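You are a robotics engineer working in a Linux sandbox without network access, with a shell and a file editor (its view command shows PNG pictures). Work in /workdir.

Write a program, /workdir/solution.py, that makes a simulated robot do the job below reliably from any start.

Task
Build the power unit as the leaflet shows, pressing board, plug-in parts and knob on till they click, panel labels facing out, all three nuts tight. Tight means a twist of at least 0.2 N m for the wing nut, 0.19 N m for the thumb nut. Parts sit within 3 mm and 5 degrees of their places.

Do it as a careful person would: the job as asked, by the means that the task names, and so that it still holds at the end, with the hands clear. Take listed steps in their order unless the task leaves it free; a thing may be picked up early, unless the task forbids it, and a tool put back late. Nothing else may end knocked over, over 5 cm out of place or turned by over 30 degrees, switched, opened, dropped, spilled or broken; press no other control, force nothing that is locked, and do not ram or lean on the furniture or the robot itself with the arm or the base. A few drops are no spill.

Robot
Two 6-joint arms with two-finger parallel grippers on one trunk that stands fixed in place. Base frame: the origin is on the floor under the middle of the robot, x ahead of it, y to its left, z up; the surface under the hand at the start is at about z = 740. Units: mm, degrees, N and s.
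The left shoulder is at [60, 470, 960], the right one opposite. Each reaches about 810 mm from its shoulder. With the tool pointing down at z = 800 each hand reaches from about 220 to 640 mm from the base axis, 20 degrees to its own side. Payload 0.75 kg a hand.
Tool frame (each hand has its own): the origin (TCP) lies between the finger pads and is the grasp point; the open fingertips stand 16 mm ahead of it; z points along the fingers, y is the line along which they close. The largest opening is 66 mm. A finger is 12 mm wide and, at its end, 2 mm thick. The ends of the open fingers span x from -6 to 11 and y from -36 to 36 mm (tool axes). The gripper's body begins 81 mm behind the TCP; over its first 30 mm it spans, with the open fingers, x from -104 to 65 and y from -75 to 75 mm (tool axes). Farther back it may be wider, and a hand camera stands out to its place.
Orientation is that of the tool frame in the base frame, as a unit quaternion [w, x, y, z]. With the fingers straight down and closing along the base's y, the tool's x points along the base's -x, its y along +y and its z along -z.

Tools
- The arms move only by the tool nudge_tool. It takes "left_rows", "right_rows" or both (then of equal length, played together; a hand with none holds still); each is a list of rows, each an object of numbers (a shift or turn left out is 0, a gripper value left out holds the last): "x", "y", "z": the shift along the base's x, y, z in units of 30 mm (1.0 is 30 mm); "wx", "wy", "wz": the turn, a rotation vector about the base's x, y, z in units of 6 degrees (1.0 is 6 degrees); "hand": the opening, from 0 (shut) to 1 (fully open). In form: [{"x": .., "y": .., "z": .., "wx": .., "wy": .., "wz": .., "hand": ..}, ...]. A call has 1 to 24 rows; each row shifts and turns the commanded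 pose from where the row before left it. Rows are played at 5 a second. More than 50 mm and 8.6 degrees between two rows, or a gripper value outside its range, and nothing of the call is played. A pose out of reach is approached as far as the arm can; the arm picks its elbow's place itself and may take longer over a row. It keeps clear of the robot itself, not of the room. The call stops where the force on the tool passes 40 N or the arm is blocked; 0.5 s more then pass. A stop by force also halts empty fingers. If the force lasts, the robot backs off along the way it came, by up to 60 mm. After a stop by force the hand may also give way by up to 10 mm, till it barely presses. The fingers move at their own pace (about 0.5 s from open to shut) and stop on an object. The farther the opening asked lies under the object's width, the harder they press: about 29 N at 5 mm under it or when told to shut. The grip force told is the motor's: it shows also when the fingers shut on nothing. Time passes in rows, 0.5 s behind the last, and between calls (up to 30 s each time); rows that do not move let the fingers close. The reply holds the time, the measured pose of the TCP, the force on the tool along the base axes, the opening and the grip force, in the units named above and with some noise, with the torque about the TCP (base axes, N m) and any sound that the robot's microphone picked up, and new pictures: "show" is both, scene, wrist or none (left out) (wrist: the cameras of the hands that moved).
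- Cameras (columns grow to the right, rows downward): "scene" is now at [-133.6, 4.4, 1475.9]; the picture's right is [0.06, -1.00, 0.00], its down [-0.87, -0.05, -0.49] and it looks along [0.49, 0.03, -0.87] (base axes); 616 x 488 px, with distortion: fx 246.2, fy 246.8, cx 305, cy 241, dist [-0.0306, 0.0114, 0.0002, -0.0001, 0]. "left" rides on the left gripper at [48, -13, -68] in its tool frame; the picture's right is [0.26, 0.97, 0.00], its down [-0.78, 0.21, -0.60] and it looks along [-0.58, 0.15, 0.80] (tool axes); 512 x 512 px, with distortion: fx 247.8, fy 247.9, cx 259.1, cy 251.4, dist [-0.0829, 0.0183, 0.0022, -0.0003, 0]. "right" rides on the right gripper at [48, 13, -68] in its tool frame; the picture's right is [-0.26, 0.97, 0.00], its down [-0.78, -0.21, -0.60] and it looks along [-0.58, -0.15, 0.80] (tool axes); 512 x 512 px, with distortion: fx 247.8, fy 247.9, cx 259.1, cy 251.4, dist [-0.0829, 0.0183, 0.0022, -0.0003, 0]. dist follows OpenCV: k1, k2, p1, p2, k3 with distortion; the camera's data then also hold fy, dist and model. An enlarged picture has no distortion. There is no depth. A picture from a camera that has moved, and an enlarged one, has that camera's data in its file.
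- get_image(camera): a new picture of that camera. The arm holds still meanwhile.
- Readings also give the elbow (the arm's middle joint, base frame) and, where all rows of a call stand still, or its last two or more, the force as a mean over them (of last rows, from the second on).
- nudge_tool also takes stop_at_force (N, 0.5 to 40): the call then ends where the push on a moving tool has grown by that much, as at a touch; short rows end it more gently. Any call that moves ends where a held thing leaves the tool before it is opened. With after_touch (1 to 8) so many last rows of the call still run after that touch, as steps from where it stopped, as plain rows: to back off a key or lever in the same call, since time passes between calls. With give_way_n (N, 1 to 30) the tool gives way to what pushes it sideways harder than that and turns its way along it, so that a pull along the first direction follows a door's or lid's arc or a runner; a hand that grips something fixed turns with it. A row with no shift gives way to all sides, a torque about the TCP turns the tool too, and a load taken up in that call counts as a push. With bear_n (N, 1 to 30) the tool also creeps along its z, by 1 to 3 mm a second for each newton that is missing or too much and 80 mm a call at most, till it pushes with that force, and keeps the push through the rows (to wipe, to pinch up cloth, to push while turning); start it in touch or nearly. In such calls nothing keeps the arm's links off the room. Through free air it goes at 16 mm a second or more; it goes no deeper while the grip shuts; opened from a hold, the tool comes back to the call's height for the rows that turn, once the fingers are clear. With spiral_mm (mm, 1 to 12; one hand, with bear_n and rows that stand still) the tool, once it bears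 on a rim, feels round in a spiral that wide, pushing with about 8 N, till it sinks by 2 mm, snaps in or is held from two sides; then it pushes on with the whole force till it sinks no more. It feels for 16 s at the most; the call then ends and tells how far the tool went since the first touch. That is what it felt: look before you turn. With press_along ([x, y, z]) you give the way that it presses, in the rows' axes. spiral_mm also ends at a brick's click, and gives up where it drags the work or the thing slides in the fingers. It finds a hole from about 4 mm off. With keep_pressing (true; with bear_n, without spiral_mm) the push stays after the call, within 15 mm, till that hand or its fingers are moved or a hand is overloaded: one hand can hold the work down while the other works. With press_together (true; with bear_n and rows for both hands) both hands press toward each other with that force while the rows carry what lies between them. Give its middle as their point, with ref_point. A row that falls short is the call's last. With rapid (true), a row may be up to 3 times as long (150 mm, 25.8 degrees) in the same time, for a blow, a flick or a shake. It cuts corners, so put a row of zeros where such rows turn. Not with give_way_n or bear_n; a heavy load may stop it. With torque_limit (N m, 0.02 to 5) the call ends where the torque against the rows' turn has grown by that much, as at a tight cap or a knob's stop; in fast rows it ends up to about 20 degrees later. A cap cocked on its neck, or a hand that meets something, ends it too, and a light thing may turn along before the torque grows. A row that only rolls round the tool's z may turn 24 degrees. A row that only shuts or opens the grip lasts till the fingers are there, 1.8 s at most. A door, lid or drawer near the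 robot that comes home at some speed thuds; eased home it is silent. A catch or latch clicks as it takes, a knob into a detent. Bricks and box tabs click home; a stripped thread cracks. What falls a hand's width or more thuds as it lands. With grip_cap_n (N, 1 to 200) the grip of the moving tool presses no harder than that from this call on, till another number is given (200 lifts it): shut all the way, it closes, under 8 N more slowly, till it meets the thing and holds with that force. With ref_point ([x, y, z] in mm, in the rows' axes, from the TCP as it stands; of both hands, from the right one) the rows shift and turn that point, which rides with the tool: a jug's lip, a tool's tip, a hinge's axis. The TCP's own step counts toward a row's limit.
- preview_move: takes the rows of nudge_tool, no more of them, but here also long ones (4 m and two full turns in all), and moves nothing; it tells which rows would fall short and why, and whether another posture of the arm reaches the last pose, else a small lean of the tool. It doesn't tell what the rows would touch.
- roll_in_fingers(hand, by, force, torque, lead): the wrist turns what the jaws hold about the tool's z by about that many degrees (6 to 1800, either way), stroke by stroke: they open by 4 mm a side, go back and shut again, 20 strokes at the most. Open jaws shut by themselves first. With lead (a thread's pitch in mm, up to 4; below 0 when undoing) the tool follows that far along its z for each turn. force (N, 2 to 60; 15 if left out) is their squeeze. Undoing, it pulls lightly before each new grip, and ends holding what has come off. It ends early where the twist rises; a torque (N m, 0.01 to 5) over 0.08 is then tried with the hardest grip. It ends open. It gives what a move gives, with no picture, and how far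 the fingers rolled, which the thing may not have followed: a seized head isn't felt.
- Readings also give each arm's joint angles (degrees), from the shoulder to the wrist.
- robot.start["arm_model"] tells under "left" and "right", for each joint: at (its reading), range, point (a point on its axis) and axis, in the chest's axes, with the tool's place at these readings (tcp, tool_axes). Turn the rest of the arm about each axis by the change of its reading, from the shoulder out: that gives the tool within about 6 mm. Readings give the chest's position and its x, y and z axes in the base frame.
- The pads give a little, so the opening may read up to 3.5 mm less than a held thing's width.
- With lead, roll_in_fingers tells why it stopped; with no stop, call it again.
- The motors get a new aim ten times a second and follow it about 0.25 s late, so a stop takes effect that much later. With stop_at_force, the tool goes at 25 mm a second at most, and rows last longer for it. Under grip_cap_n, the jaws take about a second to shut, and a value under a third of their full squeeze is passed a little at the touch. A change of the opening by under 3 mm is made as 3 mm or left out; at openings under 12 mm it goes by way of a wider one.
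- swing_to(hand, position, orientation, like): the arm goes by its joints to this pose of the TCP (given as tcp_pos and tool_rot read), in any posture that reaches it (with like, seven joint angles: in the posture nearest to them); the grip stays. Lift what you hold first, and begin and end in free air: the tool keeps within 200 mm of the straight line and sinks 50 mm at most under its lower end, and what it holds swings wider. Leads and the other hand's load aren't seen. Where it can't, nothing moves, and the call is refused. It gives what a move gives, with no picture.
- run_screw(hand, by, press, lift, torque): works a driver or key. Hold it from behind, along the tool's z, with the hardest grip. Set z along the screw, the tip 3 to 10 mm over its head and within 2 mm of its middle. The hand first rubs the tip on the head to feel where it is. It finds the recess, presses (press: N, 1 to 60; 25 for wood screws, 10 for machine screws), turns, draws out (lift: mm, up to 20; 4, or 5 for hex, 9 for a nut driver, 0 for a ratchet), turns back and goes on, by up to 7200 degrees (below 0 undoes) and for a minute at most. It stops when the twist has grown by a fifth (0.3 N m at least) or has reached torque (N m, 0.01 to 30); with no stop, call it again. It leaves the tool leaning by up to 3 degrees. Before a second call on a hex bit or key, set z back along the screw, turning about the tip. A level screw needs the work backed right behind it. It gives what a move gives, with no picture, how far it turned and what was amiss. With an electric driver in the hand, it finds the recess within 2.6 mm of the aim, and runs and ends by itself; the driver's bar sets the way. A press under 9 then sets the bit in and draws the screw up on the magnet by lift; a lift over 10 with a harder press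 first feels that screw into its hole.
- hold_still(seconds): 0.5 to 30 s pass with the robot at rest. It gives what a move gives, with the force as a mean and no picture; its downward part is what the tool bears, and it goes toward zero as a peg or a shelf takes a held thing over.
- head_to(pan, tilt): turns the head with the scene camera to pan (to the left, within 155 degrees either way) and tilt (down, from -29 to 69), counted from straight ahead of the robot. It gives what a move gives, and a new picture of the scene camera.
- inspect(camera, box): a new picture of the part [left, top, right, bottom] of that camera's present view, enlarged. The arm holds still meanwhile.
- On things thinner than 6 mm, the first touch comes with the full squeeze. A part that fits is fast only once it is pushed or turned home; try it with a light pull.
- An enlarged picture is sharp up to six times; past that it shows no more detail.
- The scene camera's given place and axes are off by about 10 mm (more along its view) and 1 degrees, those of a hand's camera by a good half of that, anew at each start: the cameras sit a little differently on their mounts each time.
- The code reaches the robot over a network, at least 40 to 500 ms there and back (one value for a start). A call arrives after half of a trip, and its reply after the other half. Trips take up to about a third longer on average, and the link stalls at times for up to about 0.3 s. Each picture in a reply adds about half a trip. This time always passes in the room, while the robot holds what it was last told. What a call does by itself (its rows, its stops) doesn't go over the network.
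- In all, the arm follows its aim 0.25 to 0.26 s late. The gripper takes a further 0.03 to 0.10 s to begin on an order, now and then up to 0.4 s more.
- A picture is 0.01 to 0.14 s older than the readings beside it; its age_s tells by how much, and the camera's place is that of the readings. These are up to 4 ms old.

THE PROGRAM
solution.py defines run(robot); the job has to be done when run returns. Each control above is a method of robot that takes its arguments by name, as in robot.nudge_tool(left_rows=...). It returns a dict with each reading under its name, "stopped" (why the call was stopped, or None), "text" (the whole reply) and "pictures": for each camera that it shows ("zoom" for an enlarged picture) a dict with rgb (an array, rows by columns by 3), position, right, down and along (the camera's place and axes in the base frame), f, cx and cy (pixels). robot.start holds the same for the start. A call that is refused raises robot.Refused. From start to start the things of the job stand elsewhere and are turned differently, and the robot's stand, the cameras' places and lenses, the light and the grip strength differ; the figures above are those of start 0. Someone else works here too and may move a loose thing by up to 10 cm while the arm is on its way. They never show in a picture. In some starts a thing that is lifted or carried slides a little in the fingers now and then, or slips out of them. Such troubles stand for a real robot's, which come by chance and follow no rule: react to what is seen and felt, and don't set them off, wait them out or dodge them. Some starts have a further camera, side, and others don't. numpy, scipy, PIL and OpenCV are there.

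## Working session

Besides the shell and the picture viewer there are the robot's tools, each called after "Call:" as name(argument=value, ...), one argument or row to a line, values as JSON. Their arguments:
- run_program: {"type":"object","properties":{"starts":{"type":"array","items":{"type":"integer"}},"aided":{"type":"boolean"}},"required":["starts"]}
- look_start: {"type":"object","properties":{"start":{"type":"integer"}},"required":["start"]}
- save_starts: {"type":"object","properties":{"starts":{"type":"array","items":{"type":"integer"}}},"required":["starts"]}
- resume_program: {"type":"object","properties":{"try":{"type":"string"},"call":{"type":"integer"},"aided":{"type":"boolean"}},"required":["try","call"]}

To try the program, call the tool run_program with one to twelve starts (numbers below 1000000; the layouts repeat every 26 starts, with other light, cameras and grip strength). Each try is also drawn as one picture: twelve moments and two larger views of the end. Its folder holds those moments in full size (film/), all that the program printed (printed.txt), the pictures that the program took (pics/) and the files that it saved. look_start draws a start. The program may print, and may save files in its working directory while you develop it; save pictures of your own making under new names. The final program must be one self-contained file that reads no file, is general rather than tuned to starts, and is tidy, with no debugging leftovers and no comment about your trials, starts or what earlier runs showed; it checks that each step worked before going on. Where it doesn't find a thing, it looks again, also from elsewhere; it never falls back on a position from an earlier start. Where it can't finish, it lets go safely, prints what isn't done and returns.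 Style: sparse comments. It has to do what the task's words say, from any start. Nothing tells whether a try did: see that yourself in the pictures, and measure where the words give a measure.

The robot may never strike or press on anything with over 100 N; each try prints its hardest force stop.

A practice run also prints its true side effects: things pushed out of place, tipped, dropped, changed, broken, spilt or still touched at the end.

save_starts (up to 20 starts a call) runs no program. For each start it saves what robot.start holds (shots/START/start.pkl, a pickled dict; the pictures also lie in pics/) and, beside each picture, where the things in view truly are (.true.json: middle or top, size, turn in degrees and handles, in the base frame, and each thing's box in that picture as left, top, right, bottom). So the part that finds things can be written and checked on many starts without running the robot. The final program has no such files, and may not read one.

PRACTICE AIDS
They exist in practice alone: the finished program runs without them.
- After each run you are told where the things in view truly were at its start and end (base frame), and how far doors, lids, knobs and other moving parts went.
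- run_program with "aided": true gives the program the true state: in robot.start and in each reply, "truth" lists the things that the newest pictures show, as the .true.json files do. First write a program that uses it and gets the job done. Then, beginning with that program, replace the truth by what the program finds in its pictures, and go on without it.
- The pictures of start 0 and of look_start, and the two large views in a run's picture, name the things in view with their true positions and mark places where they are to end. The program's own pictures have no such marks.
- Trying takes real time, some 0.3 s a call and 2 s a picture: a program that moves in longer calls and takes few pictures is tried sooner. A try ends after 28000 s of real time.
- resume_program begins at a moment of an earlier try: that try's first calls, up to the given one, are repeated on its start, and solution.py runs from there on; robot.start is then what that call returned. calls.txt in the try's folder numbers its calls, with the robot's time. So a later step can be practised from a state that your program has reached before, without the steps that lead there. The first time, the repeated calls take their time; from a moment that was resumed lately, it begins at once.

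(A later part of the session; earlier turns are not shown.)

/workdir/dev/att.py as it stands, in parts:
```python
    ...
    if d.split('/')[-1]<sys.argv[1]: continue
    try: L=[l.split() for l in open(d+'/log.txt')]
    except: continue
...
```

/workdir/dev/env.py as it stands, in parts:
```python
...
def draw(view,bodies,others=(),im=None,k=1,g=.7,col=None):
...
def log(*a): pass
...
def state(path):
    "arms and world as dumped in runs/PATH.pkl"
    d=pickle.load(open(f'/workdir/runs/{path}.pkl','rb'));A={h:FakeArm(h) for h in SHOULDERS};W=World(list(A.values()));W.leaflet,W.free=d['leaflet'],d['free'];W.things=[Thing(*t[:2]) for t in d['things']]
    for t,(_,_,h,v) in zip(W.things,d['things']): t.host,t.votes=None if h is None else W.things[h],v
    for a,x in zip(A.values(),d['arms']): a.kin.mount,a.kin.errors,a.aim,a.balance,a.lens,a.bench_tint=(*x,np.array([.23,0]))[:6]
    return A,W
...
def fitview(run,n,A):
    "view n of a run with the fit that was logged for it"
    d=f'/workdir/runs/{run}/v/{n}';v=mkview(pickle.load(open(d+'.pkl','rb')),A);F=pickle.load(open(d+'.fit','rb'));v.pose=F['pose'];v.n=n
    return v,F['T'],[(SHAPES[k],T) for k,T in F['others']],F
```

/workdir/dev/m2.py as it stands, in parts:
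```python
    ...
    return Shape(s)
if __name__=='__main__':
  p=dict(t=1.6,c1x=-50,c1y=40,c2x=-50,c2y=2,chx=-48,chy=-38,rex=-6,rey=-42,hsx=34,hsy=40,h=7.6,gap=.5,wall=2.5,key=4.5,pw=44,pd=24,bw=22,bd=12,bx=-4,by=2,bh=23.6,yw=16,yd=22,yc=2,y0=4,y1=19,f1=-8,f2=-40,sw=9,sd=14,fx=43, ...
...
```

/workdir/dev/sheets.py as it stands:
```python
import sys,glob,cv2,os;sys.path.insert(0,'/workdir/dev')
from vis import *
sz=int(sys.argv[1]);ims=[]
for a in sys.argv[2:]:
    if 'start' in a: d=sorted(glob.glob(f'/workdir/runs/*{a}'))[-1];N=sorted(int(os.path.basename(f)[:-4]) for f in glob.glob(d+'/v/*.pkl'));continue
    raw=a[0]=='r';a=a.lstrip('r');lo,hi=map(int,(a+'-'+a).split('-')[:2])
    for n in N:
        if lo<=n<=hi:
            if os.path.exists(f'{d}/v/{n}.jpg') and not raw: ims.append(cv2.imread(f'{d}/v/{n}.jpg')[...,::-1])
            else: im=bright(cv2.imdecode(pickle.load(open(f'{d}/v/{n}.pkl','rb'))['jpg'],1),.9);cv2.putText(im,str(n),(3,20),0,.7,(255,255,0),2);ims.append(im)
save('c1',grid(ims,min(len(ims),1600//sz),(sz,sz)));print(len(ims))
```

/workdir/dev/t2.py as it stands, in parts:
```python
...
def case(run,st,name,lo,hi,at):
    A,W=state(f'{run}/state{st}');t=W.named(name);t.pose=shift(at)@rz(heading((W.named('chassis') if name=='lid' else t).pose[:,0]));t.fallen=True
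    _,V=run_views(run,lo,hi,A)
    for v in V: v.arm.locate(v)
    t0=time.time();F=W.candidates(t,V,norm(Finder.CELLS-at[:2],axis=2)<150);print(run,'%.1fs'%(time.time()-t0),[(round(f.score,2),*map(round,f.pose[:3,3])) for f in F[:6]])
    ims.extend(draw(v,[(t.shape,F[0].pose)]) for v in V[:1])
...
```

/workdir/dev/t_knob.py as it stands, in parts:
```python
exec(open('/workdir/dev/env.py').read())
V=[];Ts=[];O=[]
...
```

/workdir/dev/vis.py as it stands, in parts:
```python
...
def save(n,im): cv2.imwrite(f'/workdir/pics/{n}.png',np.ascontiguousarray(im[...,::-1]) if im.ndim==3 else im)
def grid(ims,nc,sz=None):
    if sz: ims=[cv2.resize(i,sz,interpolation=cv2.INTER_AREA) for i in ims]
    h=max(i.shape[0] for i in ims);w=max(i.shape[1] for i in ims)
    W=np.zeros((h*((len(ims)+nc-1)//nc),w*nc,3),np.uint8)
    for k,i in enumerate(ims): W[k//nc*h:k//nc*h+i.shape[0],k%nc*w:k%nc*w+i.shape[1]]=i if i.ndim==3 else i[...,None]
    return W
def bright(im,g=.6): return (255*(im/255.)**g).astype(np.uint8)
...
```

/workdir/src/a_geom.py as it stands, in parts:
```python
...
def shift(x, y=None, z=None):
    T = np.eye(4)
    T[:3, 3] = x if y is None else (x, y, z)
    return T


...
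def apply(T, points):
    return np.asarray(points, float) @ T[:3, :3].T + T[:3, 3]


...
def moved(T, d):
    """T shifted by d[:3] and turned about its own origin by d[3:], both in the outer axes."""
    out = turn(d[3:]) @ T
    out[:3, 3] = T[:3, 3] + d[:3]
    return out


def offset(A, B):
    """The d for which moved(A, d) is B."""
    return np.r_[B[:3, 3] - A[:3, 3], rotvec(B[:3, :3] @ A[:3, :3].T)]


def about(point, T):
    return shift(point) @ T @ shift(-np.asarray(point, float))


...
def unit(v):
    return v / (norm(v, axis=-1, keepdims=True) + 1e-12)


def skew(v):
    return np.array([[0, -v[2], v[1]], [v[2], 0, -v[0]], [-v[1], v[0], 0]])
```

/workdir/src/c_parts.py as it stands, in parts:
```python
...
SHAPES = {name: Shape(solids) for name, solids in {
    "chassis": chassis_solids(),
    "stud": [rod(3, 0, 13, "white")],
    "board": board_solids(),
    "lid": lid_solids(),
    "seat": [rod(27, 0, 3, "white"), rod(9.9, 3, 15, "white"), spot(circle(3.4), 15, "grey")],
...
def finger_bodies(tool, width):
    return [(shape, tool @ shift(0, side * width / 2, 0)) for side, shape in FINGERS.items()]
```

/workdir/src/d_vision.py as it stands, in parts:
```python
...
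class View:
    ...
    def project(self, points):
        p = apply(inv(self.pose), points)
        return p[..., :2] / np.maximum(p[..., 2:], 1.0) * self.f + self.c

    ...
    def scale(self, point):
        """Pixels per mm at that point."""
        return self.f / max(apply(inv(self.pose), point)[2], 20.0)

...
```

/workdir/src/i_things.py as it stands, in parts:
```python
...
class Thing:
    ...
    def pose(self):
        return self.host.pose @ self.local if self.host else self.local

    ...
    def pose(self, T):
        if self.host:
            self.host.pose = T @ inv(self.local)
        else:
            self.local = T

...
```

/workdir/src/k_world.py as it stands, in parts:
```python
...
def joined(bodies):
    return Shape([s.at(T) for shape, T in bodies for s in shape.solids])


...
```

```bash
cd /workdir && sed -n 1,204p src/i_things.py
```

```text
# ---------------------------------------------------------------- how parts are gripped, and where they go

PAD = np.array([3.7, 0.0, 14.0])
YAWS = 24
ANY_TURN = np.array([rz(2 * np.pi * k / YAWS) for k in range(YAWS)])
DECISIVE = 20.0


def hand_points(fine):
    """Points on the shut hand's underside in tool axes, and how far each moves per mm of opening."""
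    points = []
    for side, d in product((-1, 1), (0, 3, 6, 10, 14, 19, 25, 32, 40, 49, 59, 70) if fine else (0, 18, 40, 65)):
        gap = 5.5 if fine else 20
        xs = np.linspace(-1.3 - 0.364 * d, 8.7 + 0.218 * d + 8 * (d > 55), 2 + int((10 + 0.6 * d) / gap))
        ys = np.linspace(1.65 + 0.377 * d, 0.1 * d, 1 + int(0.28 * d / gap + 0.5))
        points += [(x, side * y, TIP - d, side / 2) for x in xs for y in ys]
    for x0, x1, half, z in ((-24, 24, 82, -75), (40, 58, 22, -68), (65, 66, 25, -81), (-110, -40, 25, -88), (-112, -110, 25, -135),
                            (-30, 30, 30, -140), (-30, 30, 30, -210)):
        points += [(x, y, z, 0) for x in np.linspace(x0, x1, 1 + round((x1 - x0) / 22))
                   for y in np.linspace(-half, half, 1 + round(half / 11))]
    points = np.array(points)
    return points[:, :3], points[:, 3:] * (0, 1, 0)


HAND_POINTS = {fine: hand_points(fine) for fine in (False, True)}


def hand_at(width, fine=False):
    points, motion = HAND_POINTS[fine]
    return points + np.asarray(width)[..., None, None] * motion


class Kind:
    """A sort of part. A pinch is the closing axis (or its angle from y), the width there, the point between the pads
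    and, if it is a poor one, a price.
    `same` and `alike` count the turns about z that leave the part as it is, or nearly so.
    The hand may lean by `most` degrees (by `last` when it puts the part in), and open by `room` more than the width.
    A part that `rolls` does so in the grip."""

    def __init__(self, name, pinches, same=1, alike=1, lying="z", fallen="", most=180, last=180, room=30, rolls=False):
        self.name, self.shape, self.last, self.room, self.rolls = name, SHAPES[name], last, room, rolls
        self.same, self.twins = ANY_TURN[::YAWS // same], ANY_TURN[::YAWS // alike]
        self.prior = spread(6, 1.5, 0.7, 12) if lying else spread(1.5, 0.3, 0.12, 2)
        self.lying, self.rests = rests(self.shape, lying), rests(self.shape, lying + fallen)
        grasps = []
        for (axis, width, point, *price), flip, lean in product(pinches, (0, 180)[:1 + same % 2], range(-180, 180, 10)):
            frame = rx(90 * DEG) if axis == "z" else rz({"x": 90, "y": 0}.get(axis, axis) * DEG)
            G = shift(point) @ frame @ rz(flip * DEG) @ ry(lean * DEG) @ DOWN @ shift(-PAD)
            if (axis == "z" or abs(lean) <= most) and self.shape.distance(apply(G, hand_at(width + 3, True))).min() > 0.3:
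                grasps.append((G, width, sum(price)))
        self.grasps, self.widths, self.prices = (np.array([g[k] for g in grasps]) for k in range(3))
        low, high = self.shape.low, self.shape.high
        xs, ys = (np.linspace(low[k], high[k], 2 + int((high[k] - low[k]) / 18)) for k in (0, 1))
        self.hull = np.array(list(product(xs, ys, (low[2], high[2])[:1 + (self.shape.radius < 50)])))
        self.top = np.r_[pinches[0][2][:2] if pinches else (0, 0), high[2]]
        if same == YAWS:
            self.hull[:, :2] *= np.minimum(1, high[0] / (norm(self.hull[:, :2], axis=1, keepdims=True) + 1e-9))

    def settled(self, pose):
        """Of the poses that are as good as this one, the nearest to a known way of lying."""
        same = [about(self.shape.middle, rx(a * DEG)) for a in range(360)] if self.name == "fuse" else self.same
        return max(pose @ same, key=lambda T: max(rest[2, :3] @ T[2, :3] for rest in self.rests))

    def lookalikes(self, pose, overturned=False):
        """Other ways in which the part could lie on this spot."""
        middle, floor = apply(pose, self.shape.middle), apply(pose, self.shape.corners)[:, 2].min()
        for rest in (rest for rest in self.rests if overturned or rest[2, 2] * pose[2, 2] > -0.8):
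            axis = np.argmin(abs(rest[2, :3]))
            first = heading(pose[:, np.argmin(abs(pose[2, :3]))]) - heading(rest[:, axis])
            for T in ANY_TURN[:YAWS // len(self.same) if abs(rest[2, 2]) > 0.9 else YAWS:2]:
                yield shift(*middle[:2], floor) @ T @ rz(first) @ rest


KINDS = {kind.name: kind for kind in (
    Kind("chassis", []),
    Kind("stud", [("y", 6, (0, 0, 6.5))], same=YAWS, most=40),
    Kind("rack", []),
    Kind("fuse holder", []),
    Kind("lid", [("y", 13, (0, 0, 21))], most=40),
    Kind("board", [("x", 22, (-4.7, 2, 16)), ("y", 22, (-4.7, 2, 14))], most=50, room=12),
    Kind("front panel", [("y", 2, (0, 0, 42))], alike=2, lying="", most=30),
    Kind("rear panel", [("y", 2, (0, 0, 42))], alike=2, lying="", most=30),
    Kind("fuse", [("y", 14, (0, 0, 7)), ("y", 14, (11, 0, 7), 0.6), ("y", 14, (-11, 0, 7), 0.6)], same=2, most=40, last=14),
    Kind("transformer", [("y", 54, (0, 0, 18))], same=YAWS, fallen="x"),
    Kind("seat", [("y", 20, (0, 0, 9.5))], same=YAWS, most=50),
    Kind("relay", [("x", 20, (0, 0, 20)), ("y", 28, (0, 0, 20)), ("z", 32, (0, 0, 16))], alike=2,
         lying="zxy", fallen="Z"),
    Kind("capacitor", [("x", 23.5, (0, 0, 29)), ("y", 23.5, (0, 0, 29)), ("z", 43, (0, 0, 21.5)),
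                       ("x", 26, (0, 0, 4.5), 2), ("y", 26, (0, 0, 4.5), 2)], alike=4, lying="zx", fallen="Z", rolls=True),
    Kind("terminal block", [("x", 40, (0, 0, 16)), ("y", 14, (0, 0, 16)), ("z", 24, (0, 0, 12))],
         alike=2, lying="zy", fallen="xZ"),
    Kind("knob", [("y", 24, (0, 0, 9))], same=YAWS, fallen="xZ"),
    Kind("choke", [(101.25, 25, (0, 0, 14)), (11.25, 25, (0, 0, 14)),
                   ("x", 25, (0, 0, 17), 1), ("x", 32, (0, 0, 3.5), 1), ("y", 28, (0, 0, 3.5), 1), ("z", 21, (0, 0, 10.5), 1)],
         alike=2, fallen="xyZ", rolls=True),
    Kind("thumb nut", [("y", 25.5, (0, 0, 8))], same=YAWS, fallen="xZ"),
    Kind("disc", [("y", 46, (0, 0, 6))], same=YAWS, most=50),
    Kind("fan", [("x", 15, (0, 0, 38)), ("y", 50, (0, 0, 38)), ("x", 15, (0, 0, 25), 1), ("y", 50, (0, 0, 25), 1),
                 ("z", 50, (0, 0, 25), 1)], alike=2, fallen="x"),
    Kind("heat sink", [("x", 50, (0, 0, 21)), ("y", 30, (0, 0, 21))], same=2, fallen="xyZ"),
    Kind("wing nut", [("x", 34, (0, 0, 10)), (107, 33.5, (0, -1, 10), 3)], same=2, most=50, fallen="y"))}


class Site:
    """A part's place on its host. The part meets the host `entry` mm above it, and has found its way in
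    when less than `snug` mm are left. It comes down from a little aside (`shy`) if a wall is near.
    Beyond `reach` from the shoulder, the unit is drawn nearer first."""

    def __init__(self, part, host, place, entry, snug=3.2, clicks=False, torque=0.0, shy=(0, 0, 0), reach=620):
        self.part, self.host, self.pose, self.entry, self.snug = part, host, shift(place), entry, snug
        self.clicks, self.torque, self.shy, self.reach = clicks, torque, shy, reach


NUT_GRIPS = {"wing nut": (14, shift(0, 0, 5) @ DOWN @ shift(-PAD)), "thumb nut": (25.5, shift(0, 0, 7.5) @ DOWN @ shift(-PAD))}
STEPS = [
    Site("seat", "chassis", (-80, 34, 6), 53, reach=655),
    Site("board", "chassis", (40, 0, 11.7), 9, 4.3, clicks=True, shy=(-8, 0, 0), reach=655),
    Site("transformer", "chassis", (-80, 34, 9), 12, reach=655),
    Site("disc", "chassis", (-80, 34, 39), 20, reach=655),
    Site("wing nut", "chassis", (-80, 34, 48), 11, 7.5, torque=0.2, reach=582),
    Site("choke", "board", (-48, -38, 2), 6, clicks=True),
    Site("capacitor", "board", (-50, 2, 2), 6, clicks=True),
    Site("capacitor", "board", (-50, 40, 2), 6, clicks=True),
    Site("heat sink", "board", (34, 40, 2), 6, clicks=True),
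    Site("relay", "board", (-6, -42, 2), 6, clicks=True),
    Site("fuse", "board", (43, -8, 7), 11, 5.7, clicks=True, reach=580),
    Site("fuse", "board", (43, -40, 7), 11, 5.7, clicks=True, reach=580),
    Site("terminal block", "chassis", (70, -98, 6), 6, clicks=True),
    Site("fan", "chassis", (-80, -40, 6), 16),
    Site("front panel", "chassis", (0, -75, 6), 62, 8, reach=560),
    Site("rear panel", "chassis", (0, 75, 6), 62, 8, reach=560),
    Site("lid", "chassis", (0, 0, 68), 15),
    Site("knob", "lid", (70, -48, 4), 12.5, clicks=True),
    Site("thumb nut", "chassis", (-126, 0, 70), 13, 9.5, torque=0.19, reach=578),
    Site("thumb nut", "chassis", (126, 0, 70), 13, 9.5, torque=0.19, reach=578)]


class Thing:
    """A thing in the room; once built in, it rides on its host."""

    def __init__(self, name, pose):
        self.name, self.kind, self.shape = name, KINDS[name], SHAPES[name]
        self.host, self.local = None, pose
        self.lost = self.fallen = False
        self.votes = np.zeros(len(self.kind.twins))

    @property
    def pose(self):
        return self.host.pose @ self.local if self.host else self.local

    @pose.setter
    def pose(self, T):
        if self.host:
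            self.host.pose = T @ inv(self.local)
        else:
            self.local = T

    @property
    def middle(self):
        return apply(self.pose, self.shape.middle)

    @property
    def as_it_lies(self):
        """Its resting pose, in a list, unless that is upright."""
        return [T for T in (rest @ twin for rest, twin in product(self.kind.rests[1:], self.kind.twins))
                if T[2, :3] @ self.pose[2, :3] > 0.9][:1]

    @property
    def told(self):
        """Whether it is known which way round it is."""
        return (self.votes[0] - self.votes[1:] >= DECISIVE).all()

    def vote(self, votes):
        votes = self.votes + votes
        self.pose, votes = self.pose @ self.kind.twins[votes.argmax()], np.roll(votes, -votes.argmax())
        self.votes = votes - votes[1:].max()


class Load:
    """A thing in a hand, with its pose in tool axes. Its anchors are the poses that it was taken in and has slid to."""

    def __init__(self, arm, thing, grasp, width):
        self.arm, self.thing, self.grasp, self.width, self.score, self.seen = arm, thing, grasp, width, 0.0, False
        self.pose = self.squared(inv(arm.tool) @ thing.pose)
        self.anchors = [self.pose]

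    def squared(self, T):
        """The pose once the fingers have centred it."""
        pad, closing = apply(T @ self.grasp, PAD), (T @ self.grasp)[:3, 1]
        square = turn(unit(np.cross(closing, (0, 1, 0))) * np.arccos(min(closing[1], 1)))
        return shift(0, -pad[1], 0) @ about(pad, square) @ T

    @property
    def held(self):
        return self.arm.width > 0.35 * self.width - 0.5

    @property
    def hull(self):
        return apply(self.pose, self.thing.kind.hull)

    def height_over(self, place):
        return (self.arm.tool @ self.pose - place)[2, 3]
```

```bash
cd /workdir && cat > dev/h2.py <<'EOF'
# replay of panel sightings
exec(open('/workdir/dev/env.py').read())
def cases():
  for d in sorted(glob.glob('/workdir/runs/04[2-9]*')):
    run=d.split('/')[-1];L=[l.replace('[',' ').replace(']',' ').split() for l in open(d+'/log.txt')];L=[w for w in L if len(w)>2 and w[2] not in('play','TEXT','anchor')]
    for i,w in enumerate(L):
        if w[2]=='####': st=w[0]
        if w[2]=='grip': first=True
        if w[2]=='fingers' and L[i+1][2]=='held':
            A,W=state(f'{run}/state{st}');h=L[i+1]
            v2,T,others,F=fitview(run,int(w[0]),A);v,*_=fitview(run,int(h[0]),A)
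            v2.hand=[(joined(finger_bodies(np.eye(4),v.width)),v.tool)]
            old=inv(v.tool)@T;prev=moved(old,-np.array(h[5:11],float)/U)
            yield run,w,h,first,v2,v,F['name'],prev,old,others
            first=False
def cov(tool,T,give):
    lever=np.eye(6);lever[:3,3:]=skew(apply(tool,PAD)-T[:3,3]);lever=lever@np.kron(np.eye(2),tool[:3,:3]);return lever@np.diag(give**2)@lever.T
def show(P): # pad point in panel axes, angles
    p=apply(inv(P),PAD);return '%5.1f %5.1f |%5.1f %5.1f %5.1f'%(p[0],p[2]-42,np.arcsin(P[2,0])/DEG,np.arcsin(P[1,0])/DEG,np.arcsin(P[1,2])/DEG)
if __name__=='__main__':
  for run,w,h,first,v2,v,name,prev,old,others in cases():
    tool,shape=v.tool,SHAPES[name];T=tool@prev;pad=apply(tool,PAD);ray=unit(pad-v2.pose[:3,3]);dp=np.r_[10*ray,0,0,0]
    prior=np.linalg.inv(cov(tool,T,GIVE[1]*(1,1,1,.5,1,.5))+np.outer(dp,dp))
    f=max((fit(v2,shape,tool@about(PAD,ry(a*DEG))@prev,prior,others,s,4) for a,s in [(0,0),*product((0,-6,6,-15,15,-30,30),[11])]),key=lambda f:f.score)
    n=f.pose[:3,1];dd=(pad-f.pose[:3,3])@n/(ray@n);back=shift(ray*dd);v2.pose=back@v2.pose;T=back@f.pose
    g=fit([v2,v],shape,T,np.linalg.inv(cov(tool,T,GIVE[0])),others,0,1.5)
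    print(run[1:].replace('start',''),w[0],name[0],'*'[:first].ljust(1),w[3],'old',h[3],show(old),' new %.2f %5.1f'%(f.score,dd),show(inv(tool)@T),' both %.2f'%g.score,show(inv(tool)@g.pose)[-12:])
EOF
python3 dev/h2.py > /tmp/h2.txt; wc -l /tmp/h2.txt; awk '$3=="r" || NR%4==0' /tmp/h2.txt | tr -s ' '
```

```text
76 /tmp/h2.txt
42_1 1337 r * 0.92 old 0.84 1.0 -1.2 | 9.9 0.3 0.3 new 0.88 -3.2 1.3 -1.2 | 9.7 -0.1 0.5 both 0.87 0.4 0.3
42_11 1075 r * 0.58 old 0.74 -0.5 -1.1 | -1.0 -0.5 0.4 new 0.75 1.0 -0.4 -1.1 | -1.1 -0.8 0.2 both 0.75 -0.8 0.1
42_11 1103 r 0.59 old 0.76 -0.3 -1.6 | -1.1 -0.8 0.0 new 0.77 -0.6 -0.4 -1.5 | -1.1 -0.7 0.5 both 0.75 -0.6 0.3
42_13 1364 r * 0.82 old 0.83 0.5 -2.1 | 9.2 0.3 0.3 new 0.87 -2.8 0.5 -2.0 | 9.4 0.6 0.4 both 0.84 0.4 0.4
42_13 1394 r 0.91 old 0.81 0.2 -2.4 | 20.6 0.4 0.4 new 0.83 -1.8 0.4 -2.3 | 20.6 0.4 0.3 both 0.81 0.4 0.5
42_20 1204 r * 0.70 old 0.77 -0.2 -0.5 | 0.4 0.4 0.3 new 0.81 1.5 -0.3 -0.5 | 0.5 0.5 -0.1 both 0.76 0.5 0.3
42_3 1364 r * 0.75 old 0.81 0.5 -1.4 | 9.6 -0.5 -0.1 new 0.88 -1.1 0.5 -1.5 | 9.4 -0.3 -0.6 both 0.81 -0.5 -0.2
42_5 1396 r * 0.52 old 0.42 -5.2 11.6 | -2.5 1.1 -0.0 new 0.47 6.4 -8.4 14.0 | 2.2 -0.8 0.2 both 0.44 -0.3 -1.2
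42_5 1420 r 0.67 old 0.70 -1.1 -1.7 | 3.9 -0.5 -0.1 new 0.71 1.5 -1.5 -1.7 | 3.3 -1.7 -0.2 both 0.70 -0.5 -0.2
42_9 1132 f * 0.68 old 0.69 0.3 -2.3 | -0.0 0.3 0.7 new 0.72 -0.2 0.4 -2.3 | -0.2 0.1 0.7 both 0.69 0.3 0.7
42_9 1182 r * 0.85 old 0.75 -0.3 -2.1 | -0.4 0.2 1.8 new 0.90 -3.5 0.8 -1.6 | -0.2 -0.0 0.6 both 0.78 0.2 0.3
43_35 1204 r * 0.81 old 0.80 -1.3 -4.0 | 0.3 0.2 0.1 new 0.90 -1.9 -0.8 -3.8 | 0.2 0.0 0.3 both 0.82 0.2 0.1
43_38 1220 f * 0.85 old 0.42 -2.5 -0.6 | -0.0 -0.3 0.7 new 0.43 5.1 -1.2 -0.7 | 0.1 -0.0 -0.2 both 0.44 -0.2 0.7
43_38 1299 r * 0.59 old 0.64 -0.9 -2.1 | -1.0 -1.0 -0.2 new 0.79 -2.3 -1.2 -2.3 | -0.7 -0.4 0.3 both 0.66 -0.5 0.4
43_38 1321 r 0.77 old 0.64 -0.9 -2.5 | -7.1 -1.0 -2.8 new 0.72 -0.5 -1.0 -2.7 | -7.2 -1.1 -2.6 both 0.64 -0.9 -2.6
43_38 1349 r 0.67 old 0.63 -0.7 -2.2 | 6.9 -1.0 -2.7 new 0.73 -1.9 -0.9 -2.4 | 7.1 -0.7 -2.3 both 0.65 -0.9 -2.4
43_38 1372 r 0.65 old 0.75 1.0 -3.0 | 20.5 -0.3 -2.6 new 0.77 3.2 0.5 -3.1 | 19.9 -1.0 -0.6 both 0.69 -0.9 -0.5
43_38 1400 r 0.61 old 0.65 7.0 -4.6 | 26.0 0.1 -2.9 new 0.69 3.7 4.7 2.3 | 19.2 -0.3 -0.6 both 0.64 -0.4 0.6
43_38 1443 r 0.63 old 0.43 6.3 7.1 | 9.2 -0.3 -2.9 new 0.39 3.1 4.6 6.8 | 9.3 0.1 -2.6 both 0.37 -0.5 -2.3
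43_38 1473 r 0.68 old 0.73 0.9 6.1 | -7.2 -0.4 -3.1 new 0.75 1.5 0.5 6.0 | -7.5 -1.0 -1.4 both 0.64 -1.1 -1.7
43_39 1525 r * 0.73 old 0.84 0.0 -3.4 | 9.4 -0.1 -0.1 new 0.90 -2.8 -0.2 -3.7 | 9.6 -0.5 -0.4 both 0.86 -0.6 -0.3
43_39 1551 r 0.73 old 0.79 0.9 6.5 | 10.0 -0.8 -1.1 new 0.89 2.6 1.3 6.7 | 9.8 -0.4 -0.5 both 0.79 -0.2 -0.7
43_39 1590 r 0.68 old 0.83 -1.0 0.7 | -5.6 -0.2 -0.1 new 0.89 -3.8 -1.3 0.6 | -5.3 -0.7 -0.5 both 0.85 -0.8 -0.2
43_39 1616 r 0.65 old 0.58 -1.5 8.5 | -4.5 -0.1 0.6 new 0.65 -1.9 -1.6 8.8 | -4.2 0.4 0.6 both 0.62 0.0 0.2
43_40 1187 r * 0.91 old 0.81 -0.8 0.3 | -0.2 0.3 0.3 new 0.90 -3.2 -0.6 0.2 | -0.3 0.1 0.8 both 0.83 0.3 0.4
43_41 1086 f * 0.90 old 0.65 -0.0 -1.1 | -0.6 0.4 0.7 new 0.66 -2.0 0.6 -1.0 | -0.7 0.1 0.7 both 0.65 0.4 0.7
43_41 1136 r * 0.76 old 0.80 2.7 -2.9 | 9.7 0.3 0.2 new 0.81 -2.6 3.1 -2.8 | 9.6 0.1 0.3 both 0.79 0.3 0.2
43_43 1332 r * 0.71 old 0.84 0.2 -3.0 | 9.3 -0.3 -0.2 new 0.90 -2.2 -0.0 -3.3 | 9.4 -0.4 -0.6 both 0.85 -0.6 -0.3
43_43 1361 r 0.73 old 0.81 0.3 -3.1 | 11.9 -0.2 -0.3 new 0.88 -2.2 -0.0 -3.4 | 12.0 -0.4 -0.7 both 0.83 -0.6 -0.4
43_43 1387 r 0.73 old 0.83 0.5 -2.8 | 13.4 -0.1 -0.3 new 0.91 -2.5 0.1 -3.3 | 13.5 -0.3 -0.7 both 0.84 -0.5 -0.4
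43_43 1412 r 0.74 old 0.83 0.6 -2.7 | 14.8 -0.3 -0.3 new 0.89 -1.6 0.3 -3.0 | 14.8 -0.4 -0.7 both 0.83 -0.6 -0.4
43_43 1436 r 0.74 old 0.83 0.8 -3.1 | 14.3 -0.3 -0.3 new 0.89 -2.0 0.5 -3.4 | 14.3 -0.4 -0.6 both 0.84 -0.6 -0.4
43_44 1139 f * 0.89 old 0.70 -0.2 -1.2 | -0.5 0.2 0.7 new 0.70 0.9 0.1 -1.1 | -0.8 -0.2 1.0 both 0.70 0.2 0.7
43_44 1190 r * 0.78 old 0.86 -0.6 -1.2 | -0.0 0.3 0.2 new 0.92 -4.4 -0.3 -1.0 | 0.1 0.5 0.2 both 0.88 0.4 0.2
43_45 1113 r * 0.60 old 0.79 0.7 -3.6 | -0.5 0.2 0.1 new 0.78 -1.8 0.8 -3.7 | -0.5 0.2 -0.2 both 0.79 0.2 0.1
43_47 1173 f * 0.68 old 0.68 0.3 0.2 | -0.2 0.6 1.0 new 0.68 1.9 0.3 0.1 | -0.4 0.3 0.9 both 0.68 0.5 0.9
43_47 1226 r * 0.74 old 0.81 -2.0 0.6 | 0.1 0.7 0.5 new 0.83 -1.6 -1.7 0.4 | -0.1 0.1 0.9 both 0.81 0.6 0.5
43_48 1220 r * 0.68 old 0.75 -0.9 -3.0 | -1.2 -0.8 0.0 new 0.74 -2.1 -1.0 -3.0 | -1.1 -0.6 0.3 both 0.72 -0.6 0.3
43_49 1195 f * 0.71 old 0.38 -0.2 0.3 | 0.1 -0.4 0.6 new 0.36 2.5 -1.4 0.1 | 0.3 0.0 0.0 both 0.39 -0.3 0.6
43_49 1263 r * 0.63 old 0.72 -0.8 -0.2 | -0.8 -0.9 -0.1 new 0.77 -3.5 -1.3 -0.4 | -0.4 -0.3 0.4 both 0.72 -0.3 0.4
44_53 1180 r * 0.92 old 0.84 -0.5 -4.8 | -0.2 0.2 0.3 new 0.88 -4.6 0.0 -4.7 | -0.2 0.0 0.2 both 0.87 0.2 0.3
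44_55 1265 f * 0.51 old 0.66 0.2 3.0 | -0.5 0.4 0.9 new 0.66 -1.3 0.3 2.9 | -0.8 -0.2 0.9 both 0.67 0.3 0.9
44_55 1342 r * 0.89 old 0.79 -1.3 -2.3 | -1.0 0.3 0.3 new 0.84 -3.2 -0.6 -2.4 | -1.2 -0.2 0.8 both 0.82 0.2 0.3
44_64 1129 r * 0.61 old 0.76 -0.9 -0.6 | -1.4 -1.3 0.1 new 0.81 -4.1 -1.5 -0.8 | -0.9 -0.4 0.5 both 0.75 -0.4 0.4
44_65 1271 f * 0.78 old 0.73 1.5 0.2 | -0.5 0.2 0.7 new 0.75 -0.3 1.5 0.2 | -0.8 -0.1 0.8 both 0.73 0.2 0.7
44_65 1340 r * 0.83 old 0.85 0.4 -2.9 | -0.4 0.2 0.3 new 0.89 -2.1 0.8 -2.8 | -0.6 -0.1 0.3 both 0.85 0.2 0.3
44_66 1134 r * 0.65 old 0.44 8.7 9.2 | 1.2 0.5 -1.2 new 0.46 2.9 10.3 11.0 | -3.5 0.7 0.5 both 0.47 0.1 -1.0
44_66 1163 r 0.53 old 0.70 12.5 14.6 |-14.1 0.3 -0.9 new 0.92 3.0 12.2 14.5 |-14.2 -0.0 0.2 both 0.75 -0.0 -0.7
44_66 1201 r 0.42 old 0.80 8.3 7.3 |-30.7 0.3 0.9 new 0.94 3.0 6.2 7.1 |-30.7 0.0 0.1 both 0.72 0.0 0.3
44_66 1233 r 0.58 old 0.70 -1.9 -0.8 |-46.7 -0.4 0.1 new 0.83 -0.8 -2.3 -0.9 |-46.7 -0.5 -0.1 both 0.68 -0.4 0.1
44_66 1262 r 0.66 old 0.71 -3.9 -1.7 |-46.2 0.2 -0.3 new 0.87 -0.1 -3.4 -1.8 |-45.4 -0.3 -0.4 both 0.71 0.2 -0.3
44_67 1203 r * 0.86 old 0.80 -1.0 -0.6 | 0.3 0.2 0.3 new 0.85 -2.1 -0.8 -0.7 | 0.1 -0.2 0.6 both 0.80 0.2 0.4
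44_68 1362 r * 0.80 old 0.81 -0.3 -1.3 | 0.1 0.5 0.3 new 0.86 -3.3 0.3 -1.3 | 0.0 0.2 0.6 both 0.84 0.5 0.4
44_72 1271 r * 0.72 old 0.77 -0.2 -1.0 | -0.2 0.1 0.3 new 0.84 14.0 8.3 -0.4 | 0.6 -0.3 -0.1 both 0.83 -0.0 0.4
44_74 1280 r * 0.83 old 0.87 0.8 -2.1 | -0.6 0.2 0.1 new 0.92 -3.4 1.0 -1.9 | -0.5 0.5 0.2 both 0.88 0.4 0.2
```

```bash
cd /workdir && sed -n 140,164p src/c_parts.py; sed -n 60,176p src/d_vision.py; python3 - <<'EOF'
__name__='x';exec(open('dev/h2.py').read())
ims=[]
for run,w,h,first,v2,v,name,prev,old,others in cases():
    if (run[-2:],w[0]) in (('66','1134'),('t5','1396'),('53','1180')):
        F=v2.hand[0][0];v2.hand=[];im=draw(v2,[(F,v.tool)],[(SHAPES[name],v.tool@old)]);c=v2.project(apply(v.tool,np.array([0,0,-35.]))).astype(int)
        raw=bright(v2.rgb,.55);print(im.shape,v2.rgb.shape,v2.scale(v.tool[:3,3]));k=im.shape[0]/v2.rgb.shape[0];r=int(75*v2.scale(v.tool[:3,3]))
        ims+=[x[int(max(c[1]-r,0)*kk):int((c[1]+r)*kk),int(max(c[0]-r,0)*kk):int((c[0]+r)*kk)] for x,kk in((im,k),(raw,1))]
save('c1',grid(ims[::2]+ims[1::2],3,(450,450)))
EOF
```

```text
def finger_solids(side):
    """A finger in tool axes when shut: a triangular frame whose tip alone touches a held thing."""
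    def slab(outline, use, thick=1.65, taper=0.377):
        x, z = np.array(outline, float).T
        return Solid(np.c_[x, side * (0.04 + 0.101 * (TIP - z)), z],
                     np.c_[x, side * (thick + taper * (TIP - z)), z], "finger", use)

    def rail(x, slope):
        return lambda z: (x + slope * (TIP - z), z)

    A, a, b, B = rail(-1.28, -0.364), rail(8.02, -0.35), rail(-0.55, 0.18), rail(8.68, 0.218)
    return [slab([A(TIP), B(TIP), B(-0.2), A(-0.2)], "bts"),
            slab([A(-0.2), a(-0.2), a(-26), A(-26)], "bt"), slab([b(-0.2), B(-0.2), B(-26), b(-26)], "bt"),
            slab([A(-26), a(-26), a(-52), A(-52)], "b"), slab([b(-26), B(-26), B(-38), b(-40)], ""),
            slab([b(-40), B(-36), (29, -46), (30.5, -54), (21, -59), (20, -49)], "", 9, 0.28),
            slab([A(-52), (21, -55), (21, -75), (-24, -75)], "", 21, 0.1)]


TIP = 16.0
FINGERS = {side: Shape(finger_solids(side)) for side in (-1, 1)}


def finger_bodies(tool, width):
    return [(shape, tool @ shift(0, side * width / 2, 0)) for side, shape in FINGERS.items()]
        return cv2.remap(self.features(sigma), p[..., 0], p[..., 1], cv2.INTER_LINEAR,
                         borderMode=cv2.BORDER_REPLICATE)


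class Outline:
    """Points on the edges of a posed shape that a view should show, with the step in colour at each."""

    def __init__(self, view, shape, T, others=(), count=900):
        self.view, self.points = view, np.zeros((0, 3))
        eye = view.pose[:3, 3]
        front = (shape.planes[:, :3] @ apply(inv(T), eye) + shape.planes[:, 3] > 0)[shape.faces].sum(1)
        edge = np.flatnonzero((front == 1) | (front == 2) & ~shape.smooth)
        a, b = shape.a[edge], shape.b[edge]
        ends = np.r_[0, np.cumsum(norm(b - a, axis=1))]
        along = np.interp((np.arange(6000) + 0.5) * ends[-1] / 6000, ends, np.arange(len(ends)))
        e = along.astype(int)
        points, tangents = a[e] + (b - a)[e] * (along - e)[:, None], unit(b - a)[e]
        pixels = view.project(apply(T, points))
        run = view.project(apply(T, points + 0.1 * tangents)) - pixels
        length = np.cumsum(norm(run, axis=1) * ends[-1] / 600 * view.inside(pixels))
        i = np.flatnonzero(np.diff(length // max(length[-1] / count, 2.5), prepend=0) > 0)
        n, pixels, run = len(i), pixels[i], unit(run[i])
        across = np.c_[-run[:, 1], run[:, 0]]
        rays = view.rays(np.vstack([pixels - 1.2 * across, pixels + 1.2 * across, pixels]))
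        depth, colour, normal, who = cast([(shape, T), *others], eye, rays)
        reach = norm(apply(T, points[i]) - eye, axis=1)
        depth, colour, who = depth.reshape(3, n), colour.reshape(3, n), who.reshape(3, n)
        covered = (depth[2] < reach - 0.7) | ((who[:2] > 0) & (depth[:2] < reach - 3)).any(0)
        crease = ((normal[:n] * normal[n:2 * n]).sum(1) < 0.8) | (who[0] != who[1])
        rise = np.where(colour[:2] == COLOUR["finger"], 1, normal[:2 * n, 2].reshape(2, n))
        look = LOOKS[colour[:2]] * np.interp(rise, (-1, 0, 0.7, 1), (0.4, 0.55, 0.9, 1))[..., None]
        step = (look[1] - look[0]) * contrast(look[..., :1].mean(0))
        keep = ~covered & (crease | (colour[0] != colour[1]))
        signed = (norm(step, axis=1) > 0.13) & ((colour[:2] != COLOUR["metal"]).all(0) | (norm(step, axis=1) > 0.3))
        self.points, self.tangents = points[i][keep], tangents[i][keep]
        self.step, self.signed = unit(step[keep]).astype(np.float32), signed[keep]
        self.weight = np.where(self.signed, 1.0, np.where(colour[0] != colour[1], 0.6, 0.2)[keep])
        self.edge, self.along = edge[e[i]][keep], (along - e)[i][keep]

    def __len__(self):
        return len(self.points)

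    def place(self, T):
        """Pixels, normals in the picture and the pixels' motion along them per motion of the pose."""
        view, world = self.view, apply(T, self.points)
        pixels = view.project(world)
        run = unit(view.project(world + 0.1 * self.tangents @ T[:3, :3].T) - pixels)
        across = np.c_[-run[:, 1], run[:, 0]]
        z = np.maximum((world - view.pose[:3, 3]) @ view.pose[:3, 2], 1.0)[:, None]
        pull = np.c_[across * view.f, -(across * (pixels - view.c)).sum(1)] / z @ view.pose[:3, :3].T
        return pixels, across, np.c_[pull, np.cross(world - T[:3, 3], pull)]

    def response(self, pixels, across, reach, pitch):
        """How much like the expected edge the picture is, 0 to 1, at steps along each normal."""
        steps = np.arange(-reach - 1, reach + 2) * pitch
        line = self.view.sample(pixels[:, None] + steps[None, :, None] * across[:, None], max(0.9, 0.6 * pitch))
        change = (line[:, 2:] - line[:, :-2]) * contrast(line[..., :1].mean(1, keepdims=True))
        size = np.sqrt(np.einsum("ijk,ijk->ij", change, change))
        toward = np.maximum(np.einsum("ijk,ik->ij", change, self.step), 0)
        size = np.where(self.signed[:, None], toward * toward / (size + 1e-6), size)
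        return size / (size + np.where(self.signed, 0.06, 0.04)[:, None].astype(np.float32))

    def match(self, T, reach, pitch, spread):
        """Offset of the likeliest edge at each point, its strength, and the motion matrix."""
        pixels, across, J = self.place(T)
        r = self.response(pixels, across, reach + 1, pitch)
        left, mid, right = r[:, :-2], r[:, 1:-1], r[:, 2:]
        steps = np.arange(-reach, reach + 1) * pitch
        rank = np.where((mid >= left) & (mid > right), mid ** 2 * np.exp(-0.5 * (steps / spread) ** 2), 0)
        i, k = np.arange(len(r)), rank.argmax(1)
        left, mid, right = left[i, k], mid[i, k], right[i, k]
        fine = np.clip(0.5 * (left - right) / (left - 2 * mid + right - 1e-9), -0.5, 0.5)
        strength = np.clip((mid - 0.15) / 0.35, 0, 1) * (rank[i, k] > 0) * self.view.inside(pixels, 2)
        return steps[k] + fine * pitch, strength, J

    def slide(self, T, reach):
        """The shift in the picture, within reach pixels, at which the outline matches best."""
        pitch = 1 if reach < 10 else 2 if reach < 36 else 3 if reach < 66 else 5
        n = int(reach / pitch) + 1
        f = self.view.features(max(0.9, 0.6 * pitch))[::pitch, ::pitch]
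        g = np.concatenate([cv2.Sobel(f, -1, 1, 0), cv2.Sobel(f, -1, 0, 1)], 2) / 4 * contrast(f[..., :1])
        g /= np.sqrt(np.einsum("ijk,ijk->ij", g, g))[..., None] + 0.08
        g = np.pad(g, ((n, n + 1), (n, n + 1), (0, 0)))
        pixels, across, _ = self.place(T)
        across, total = across.astype(np.float32), np.zeros((2 * n + 1, 2 * n + 1), np.float32)
        chosen = np.flatnonzero(self.view.inside(pixels, 0))
        chosen = chosen[::len(chosen) // 250 + 1]
        for i, (u, v) in zip(chosen, np.rint(pixels[chosen] / pitch).astype(int)):
            patch = g[v:v + 2 * n + 1, u:u + 2 * n + 1]
            if self.signed[i]:
                total += np.maximum(patch @ np.outer(across[i], self.step[i]).ravel(), 0) ** 2
            else:
                total += self.weight[i] * (patch[..., 0] * across[i, 0] + patch[..., 3] * across[i, 1]) ** 2
        far = (np.arange(-n, n + 1) / n) ** 2
        total *= 1 - 0.08 * (far[:, None] + far[None])
        v, u = np.unravel_index(total.argmax(), total.shape)
        return (np.array([u, v]) - n) * pitch, total[v, u] / (self.weight[chosen].sum() + 1e-6)


class Fit:
    """A pose found in pictures, with the share of the outline that was seen and its information matrix."""

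    def __init__(self, pose, score=0.0, info=None, count=0):
        self.pose, self.score, self.count = pose, score, count
        self.info = np.zeros((6, 6)) if info is None else info


def spread(xy, z, tilt, yaw):
    """Information matrix of a pose known to these mm and degrees."""
    return np.diag(1 / np.array([xy, xy, z, tilt * DEG, tilt * DEG, yaw * DEG]) ** 2)


def blunt(info, limit):
    """The information that is left when an error with the information `limit` is added."""
    return info - info @ np.linalg.solve(info + limit, info)


(512, 512, 3) (512, 512, 3) 1.6320166149915973
(512, 512, 3) (512, 512, 3) 1.686202031718297
(512, 512, 3) (512, 512, 3) 1.637777110757704
```

View /workdir/pics/c1.png

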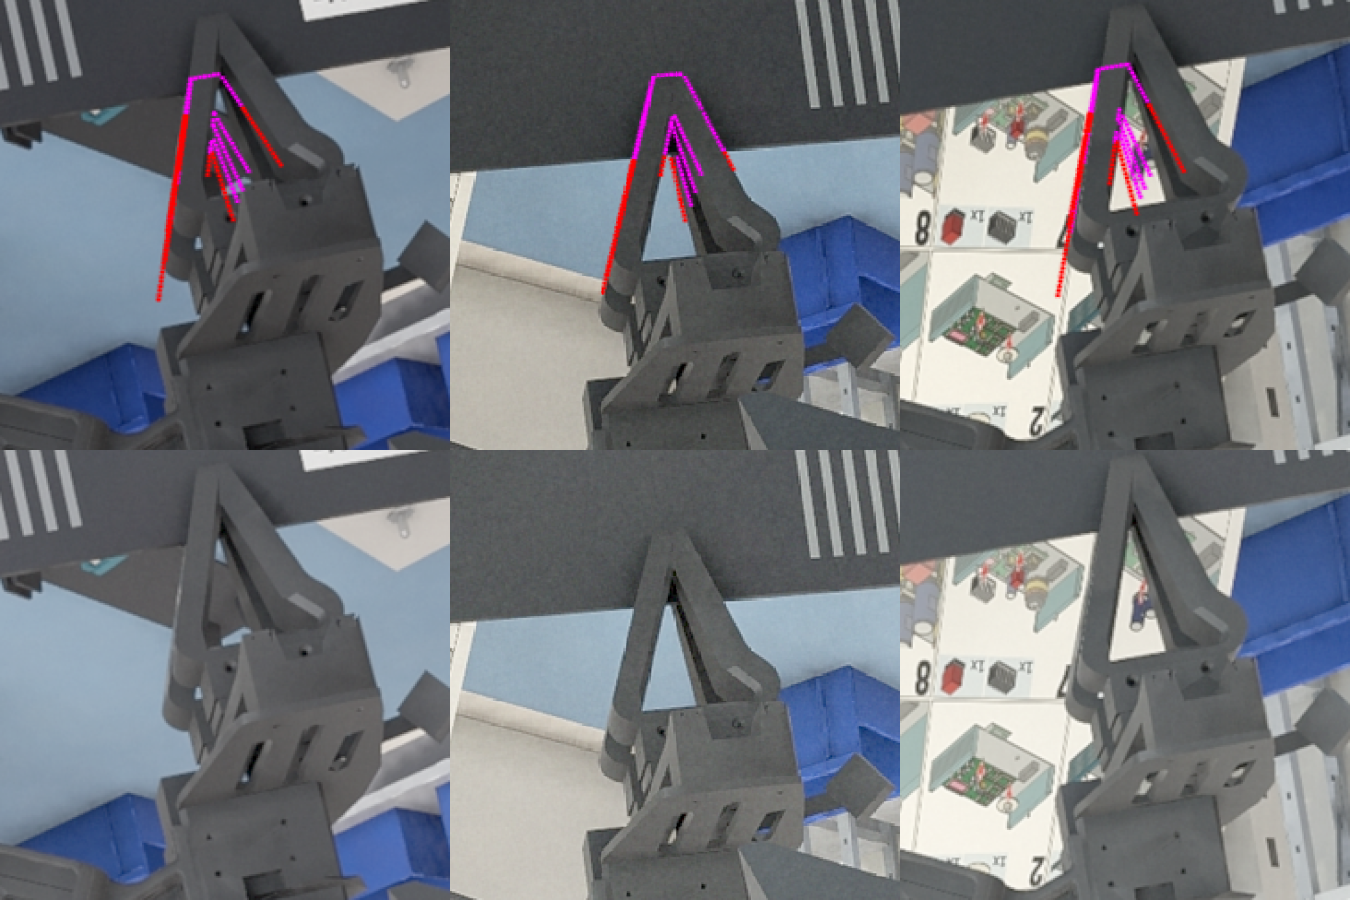

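```bash
cd /workdir && cat > /tmp/h3.py <<'EOF'
__name__='x';exec(open('/workdir/dev/h2.py').read())
t0=time.process_time()
for run,w,h,first,v2,v,name,prev,old,others in cases():
    tool,shape=v.tool,SHAPES[name];fingers=v2.hand[0][0];pad=apply(tool,PAD)
    v2.hand=[]
    prior=np.linalg.inv(cov(tool,tool@prev,np.array([6,6,6,DEG,8*DEG,DEG])))
    f=max((fit(v2,shape,tool@about(PAD,ry(a*DEG))@prev,prior,[],28,4,300) for a in (0,-6,6,-14,14,-22,22,-30,30)),key=lambda f:f.score)
    f=max((fit(v2,shape,f.pose@shift(x,0,0),prior,[]) for x in (0,-8.5,8.5)),key=lambda f:f.score)
    p0=apply(inv(prev),PAD)*(1,0,1);pr=np.linalg.inv(cov(tool,tool,np.array([3,.3,3,.4*DEG,.4*DEG,.4*DEG])))
    G=[fit(v2,fingers,shift(apply(f.pose,p0+(x,0,z))-pad)@tool,pr,[(shape,f.pose)],0,2.5) for x,z in product((0,-4,4,-8,8),(0,-4,4,-8,8,12))]
    m=lambda g:g.score-.008*norm(apply(inv(f.pose)@g.pose,PAD)-p0)
    G.sort(key=lambda g:-m(g));g=G[0];g2=next(x for x in G if norm(offset(x.pose,g.pose)[:3])>3)
    print(run[1:].replace('start',''),w[0],name[0],'*'[:first].ljust(1),w[3],'old',h[3],show(old)[:18],' new %.2f %.2f %.2f'%(f.score,m(g),m(g2)),show(inv(g.pose)@f.pose),'DIFF'*int(norm(apply(inv(old),PAD)-apply(inv(f.pose)@g.pose,PAD))>1.5 or f.score<.55 or m(g)<.55))
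print(time.process_time()-t0)
EOF
python3 /tmp/h3.py > /tmp/h3.txt; awk '/DIFF/ || NR%8==0 || NF==1' /tmp/h3.txt | tr -s ' '
```

```text
42_13 1312 f * 0.89 old 0.71 1.4 0.1 | -0.3 new 0.53 0.89 0.55 1.4 0.1 | -0.7 -0.2 0.6 DIFF
42_13 1394 r 0.91 old 0.81 0.2 -2.4 | 20.6 new 0.82 0.93 0.72 0.1 -2.1 | 20.5 0.4 0.3 
42_5 1396 r * 0.52 old 0.42 -5.2 11.6 | -2.5 new 0.74 0.60 0.43 -0.8 -2.0 | 0.5 0.3 0.7 DIFF
42_9 1132 f * 0.68 old 0.69 0.3 -2.3 | -0.0 new 0.57 0.70 0.39 0.7 -2.0 | 0.4 0.5 1.9 
42_9 1182 r * 0.85 old 0.75 -0.3 -2.1 | -0.4 new 0.82 0.85 0.53 0.9 -1.7 | -0.1 0.2 0.7 DIFF
43_38 1220 f * 0.85 old 0.42 -2.5 -0.6 | -0.0 new 0.34 0.86 0.47 -0.8 -0.5 | 0.1 -0.4 1.3 DIFF
43_38 1247 f 0.70 old 0.38 -1.6 -0.2 |-14.7 new 0.32 0.75 0.49 0.0 -0.9 |-13.9 -2.0 1.1 DIFF
43_38 1349 r 0.67 old 0.63 -0.7 -2.2 | 6.9 new 0.71 0.69 0.51 -0.9 -2.0 | 7.0 -0.8 0.3 
43_38 1400 r 0.61 old 0.65 7.0 -4.6 | 26.0 new 0.64 0.61 0.59 1.3 -4.5 | 19.1 -0.4 -0.2 DIFF
43_38 1443 r 0.63 old 0.43 6.3 7.1 | 9.2 new 0.41 0.59 0.55 10.2 -1.7 | 9.2 -0.0 -1.6 DIFF
43_39 1551 r 0.73 old 0.79 0.9 6.5 | 10.0 new 0.87 0.71 0.59 -0.4 -4.3 | 9.9 -0.5 -0.7 DIFF
43_39 1590 r 0.68 old 0.83 -1.0 0.7 | -5.6 new 0.88 0.70 0.64 -1.3 0.8 | -5.0 -1.0 -0.8 
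43_39 1616 r 0.65 old 0.58 -1.5 8.5 | -4.5 new 0.75 0.62 0.40 -1.7 10.2 | -3.3 0.1 0.6 DIFF
43_40 1145 f * 0.79 old 0.69 0.0 0.3 | -0.3 new 0.55 0.83 0.49 -0.4 0.2 | -0.8 -0.5 0.8 DIFF
43_41 1086 f * 0.90 old 0.65 -0.0 -1.1 | -0.6 new 0.52 0.89 0.50 0.7 -0.8 | -0.8 0.0 1.0 DIFF
43_43 1281 f * 0.76 old 0.41 -0.3 -0.2 | -0.4 new 0.23 0.76 0.51 1.4 0.4 | -0.2 -0.2 0.1 DIFF
43_43 1361 r 0.73 old 0.81 0.3 -3.1 | 11.9 new 0.85 0.73 0.48 -0.0 -3.8 | 12.1 -0.7 -1.0 
43_47 1173 f * 0.68 old 0.68 0.3 0.2 | -0.2 new 0.54 0.70 0.42 0.4 0.7 | -0.6 0.2 1.3 DIFF
43_49 1195 f * 0.71 old 0.38 -0.2 0.3 | 0.1 new 0.31 0.71 0.51 -1.0 0.7 | 0.2 -0.4 1.7 DIFF
44_55 1265 f * 0.51 old 0.66 0.2 3.0 | -0.5 new 0.56 0.53 0.39 0.2 3.4 | -1.0 -0.5 0.9 DIFF
44_64 1079 f * 0.76 old 0.39 0.6 -1.2 | -0.5 new 0.25 0.83 0.47 0.4 -1.0 | -0.0 0.4 0.3 DIFF
44_66 1084 f * 0.78 old 0.57 -1.1 1.0 | 0.3 new 0.52 0.86 0.49 -0.2 0.8 | -0.1 -0.8 1.0 DIFF
44_66 1134 r * 0.65 old 0.44 8.7 9.2 | 1.2 new 0.88 0.85 0.67 1.1 -1.1 | -0.8 -0.2 1.4 DIFF
44_66 1163 r 0.53 old 0.70 12.5 14.6 |-14.1 new 0.91 0.69 0.57 0.4 -1.1 |-14.3 -0.0 1.4 DIFF
44_66 1201 r 0.42 old 0.80 8.3 7.3 |-30.7 new 0.90 0.45 0.27 6.6 6.9 |-30.6 0.0 0.4 DIFF
44_67 1123 f * 0.84 old 0.62 -8.1 -1.3 | -0.2 new 0.52 0.80 0.51 -7.4 -0.8 | -0.5 -0.1 0.6 DIFF
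44_68 1289 f * 0.60 old 0.45 -0.0 -0.3 | -0.5 new 0.38 0.66 0.45 2.3 0.5 | -0.3 0.2 -1.4 DIFF
44_68 1362 r * 0.80 old 0.81 -0.3 -1.3 | 0.1 new 0.84 0.83 0.54 0.2 -1.4 | 0.2 0.4 0.8 
44_72 1271 r * 0.72 old 0.77 -0.2 -1.0 | -0.2 new 0.52 0.68 0.66 4.8 -4.8 | 0.5 -0.5 0.3 DIFF
39.305607918999996
```

```bash
cd /workdir && python3 dev/sheets.py 400 043_start43 r1281 044_start64 r1079 044_start68 r1289 044_start72 r1271; sed -n 1,58p src/d_vision.py | grep -n -E "class View|def |self\.\w+(, self\.\w+)* =" | cut -c1-170
```

```text
4
8:def contrast(brightness):
12:def lens_of(picture):
18:class View:
21:    def __init__(self, picture):
23:        self.rgb, self.f, self.c = np.ascontiguousarray(picture["rgb"], np.uint8), K[0, 0], K[:2, 2]
25:            self.rgb = cv2.undistort(self.rgb, K, dist)
26:        self.read = shift(picture["position"])
29:        self.pose, self.hand, self.shape, self.codes = self.read, [], None, None
30:        self.size = np.array(self.rgb.shape[1::-1])
31:        self.blurred = {}
33:    def copy(self, pose):
38:    def features(self, sigma):
43:    def project(self, points):
47:    def rays(self, pixels):
51:    def inside(self, pixels, margin=4):
54:    def scale(self, point):
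58:    def sample(self, pixels, sigma):
```

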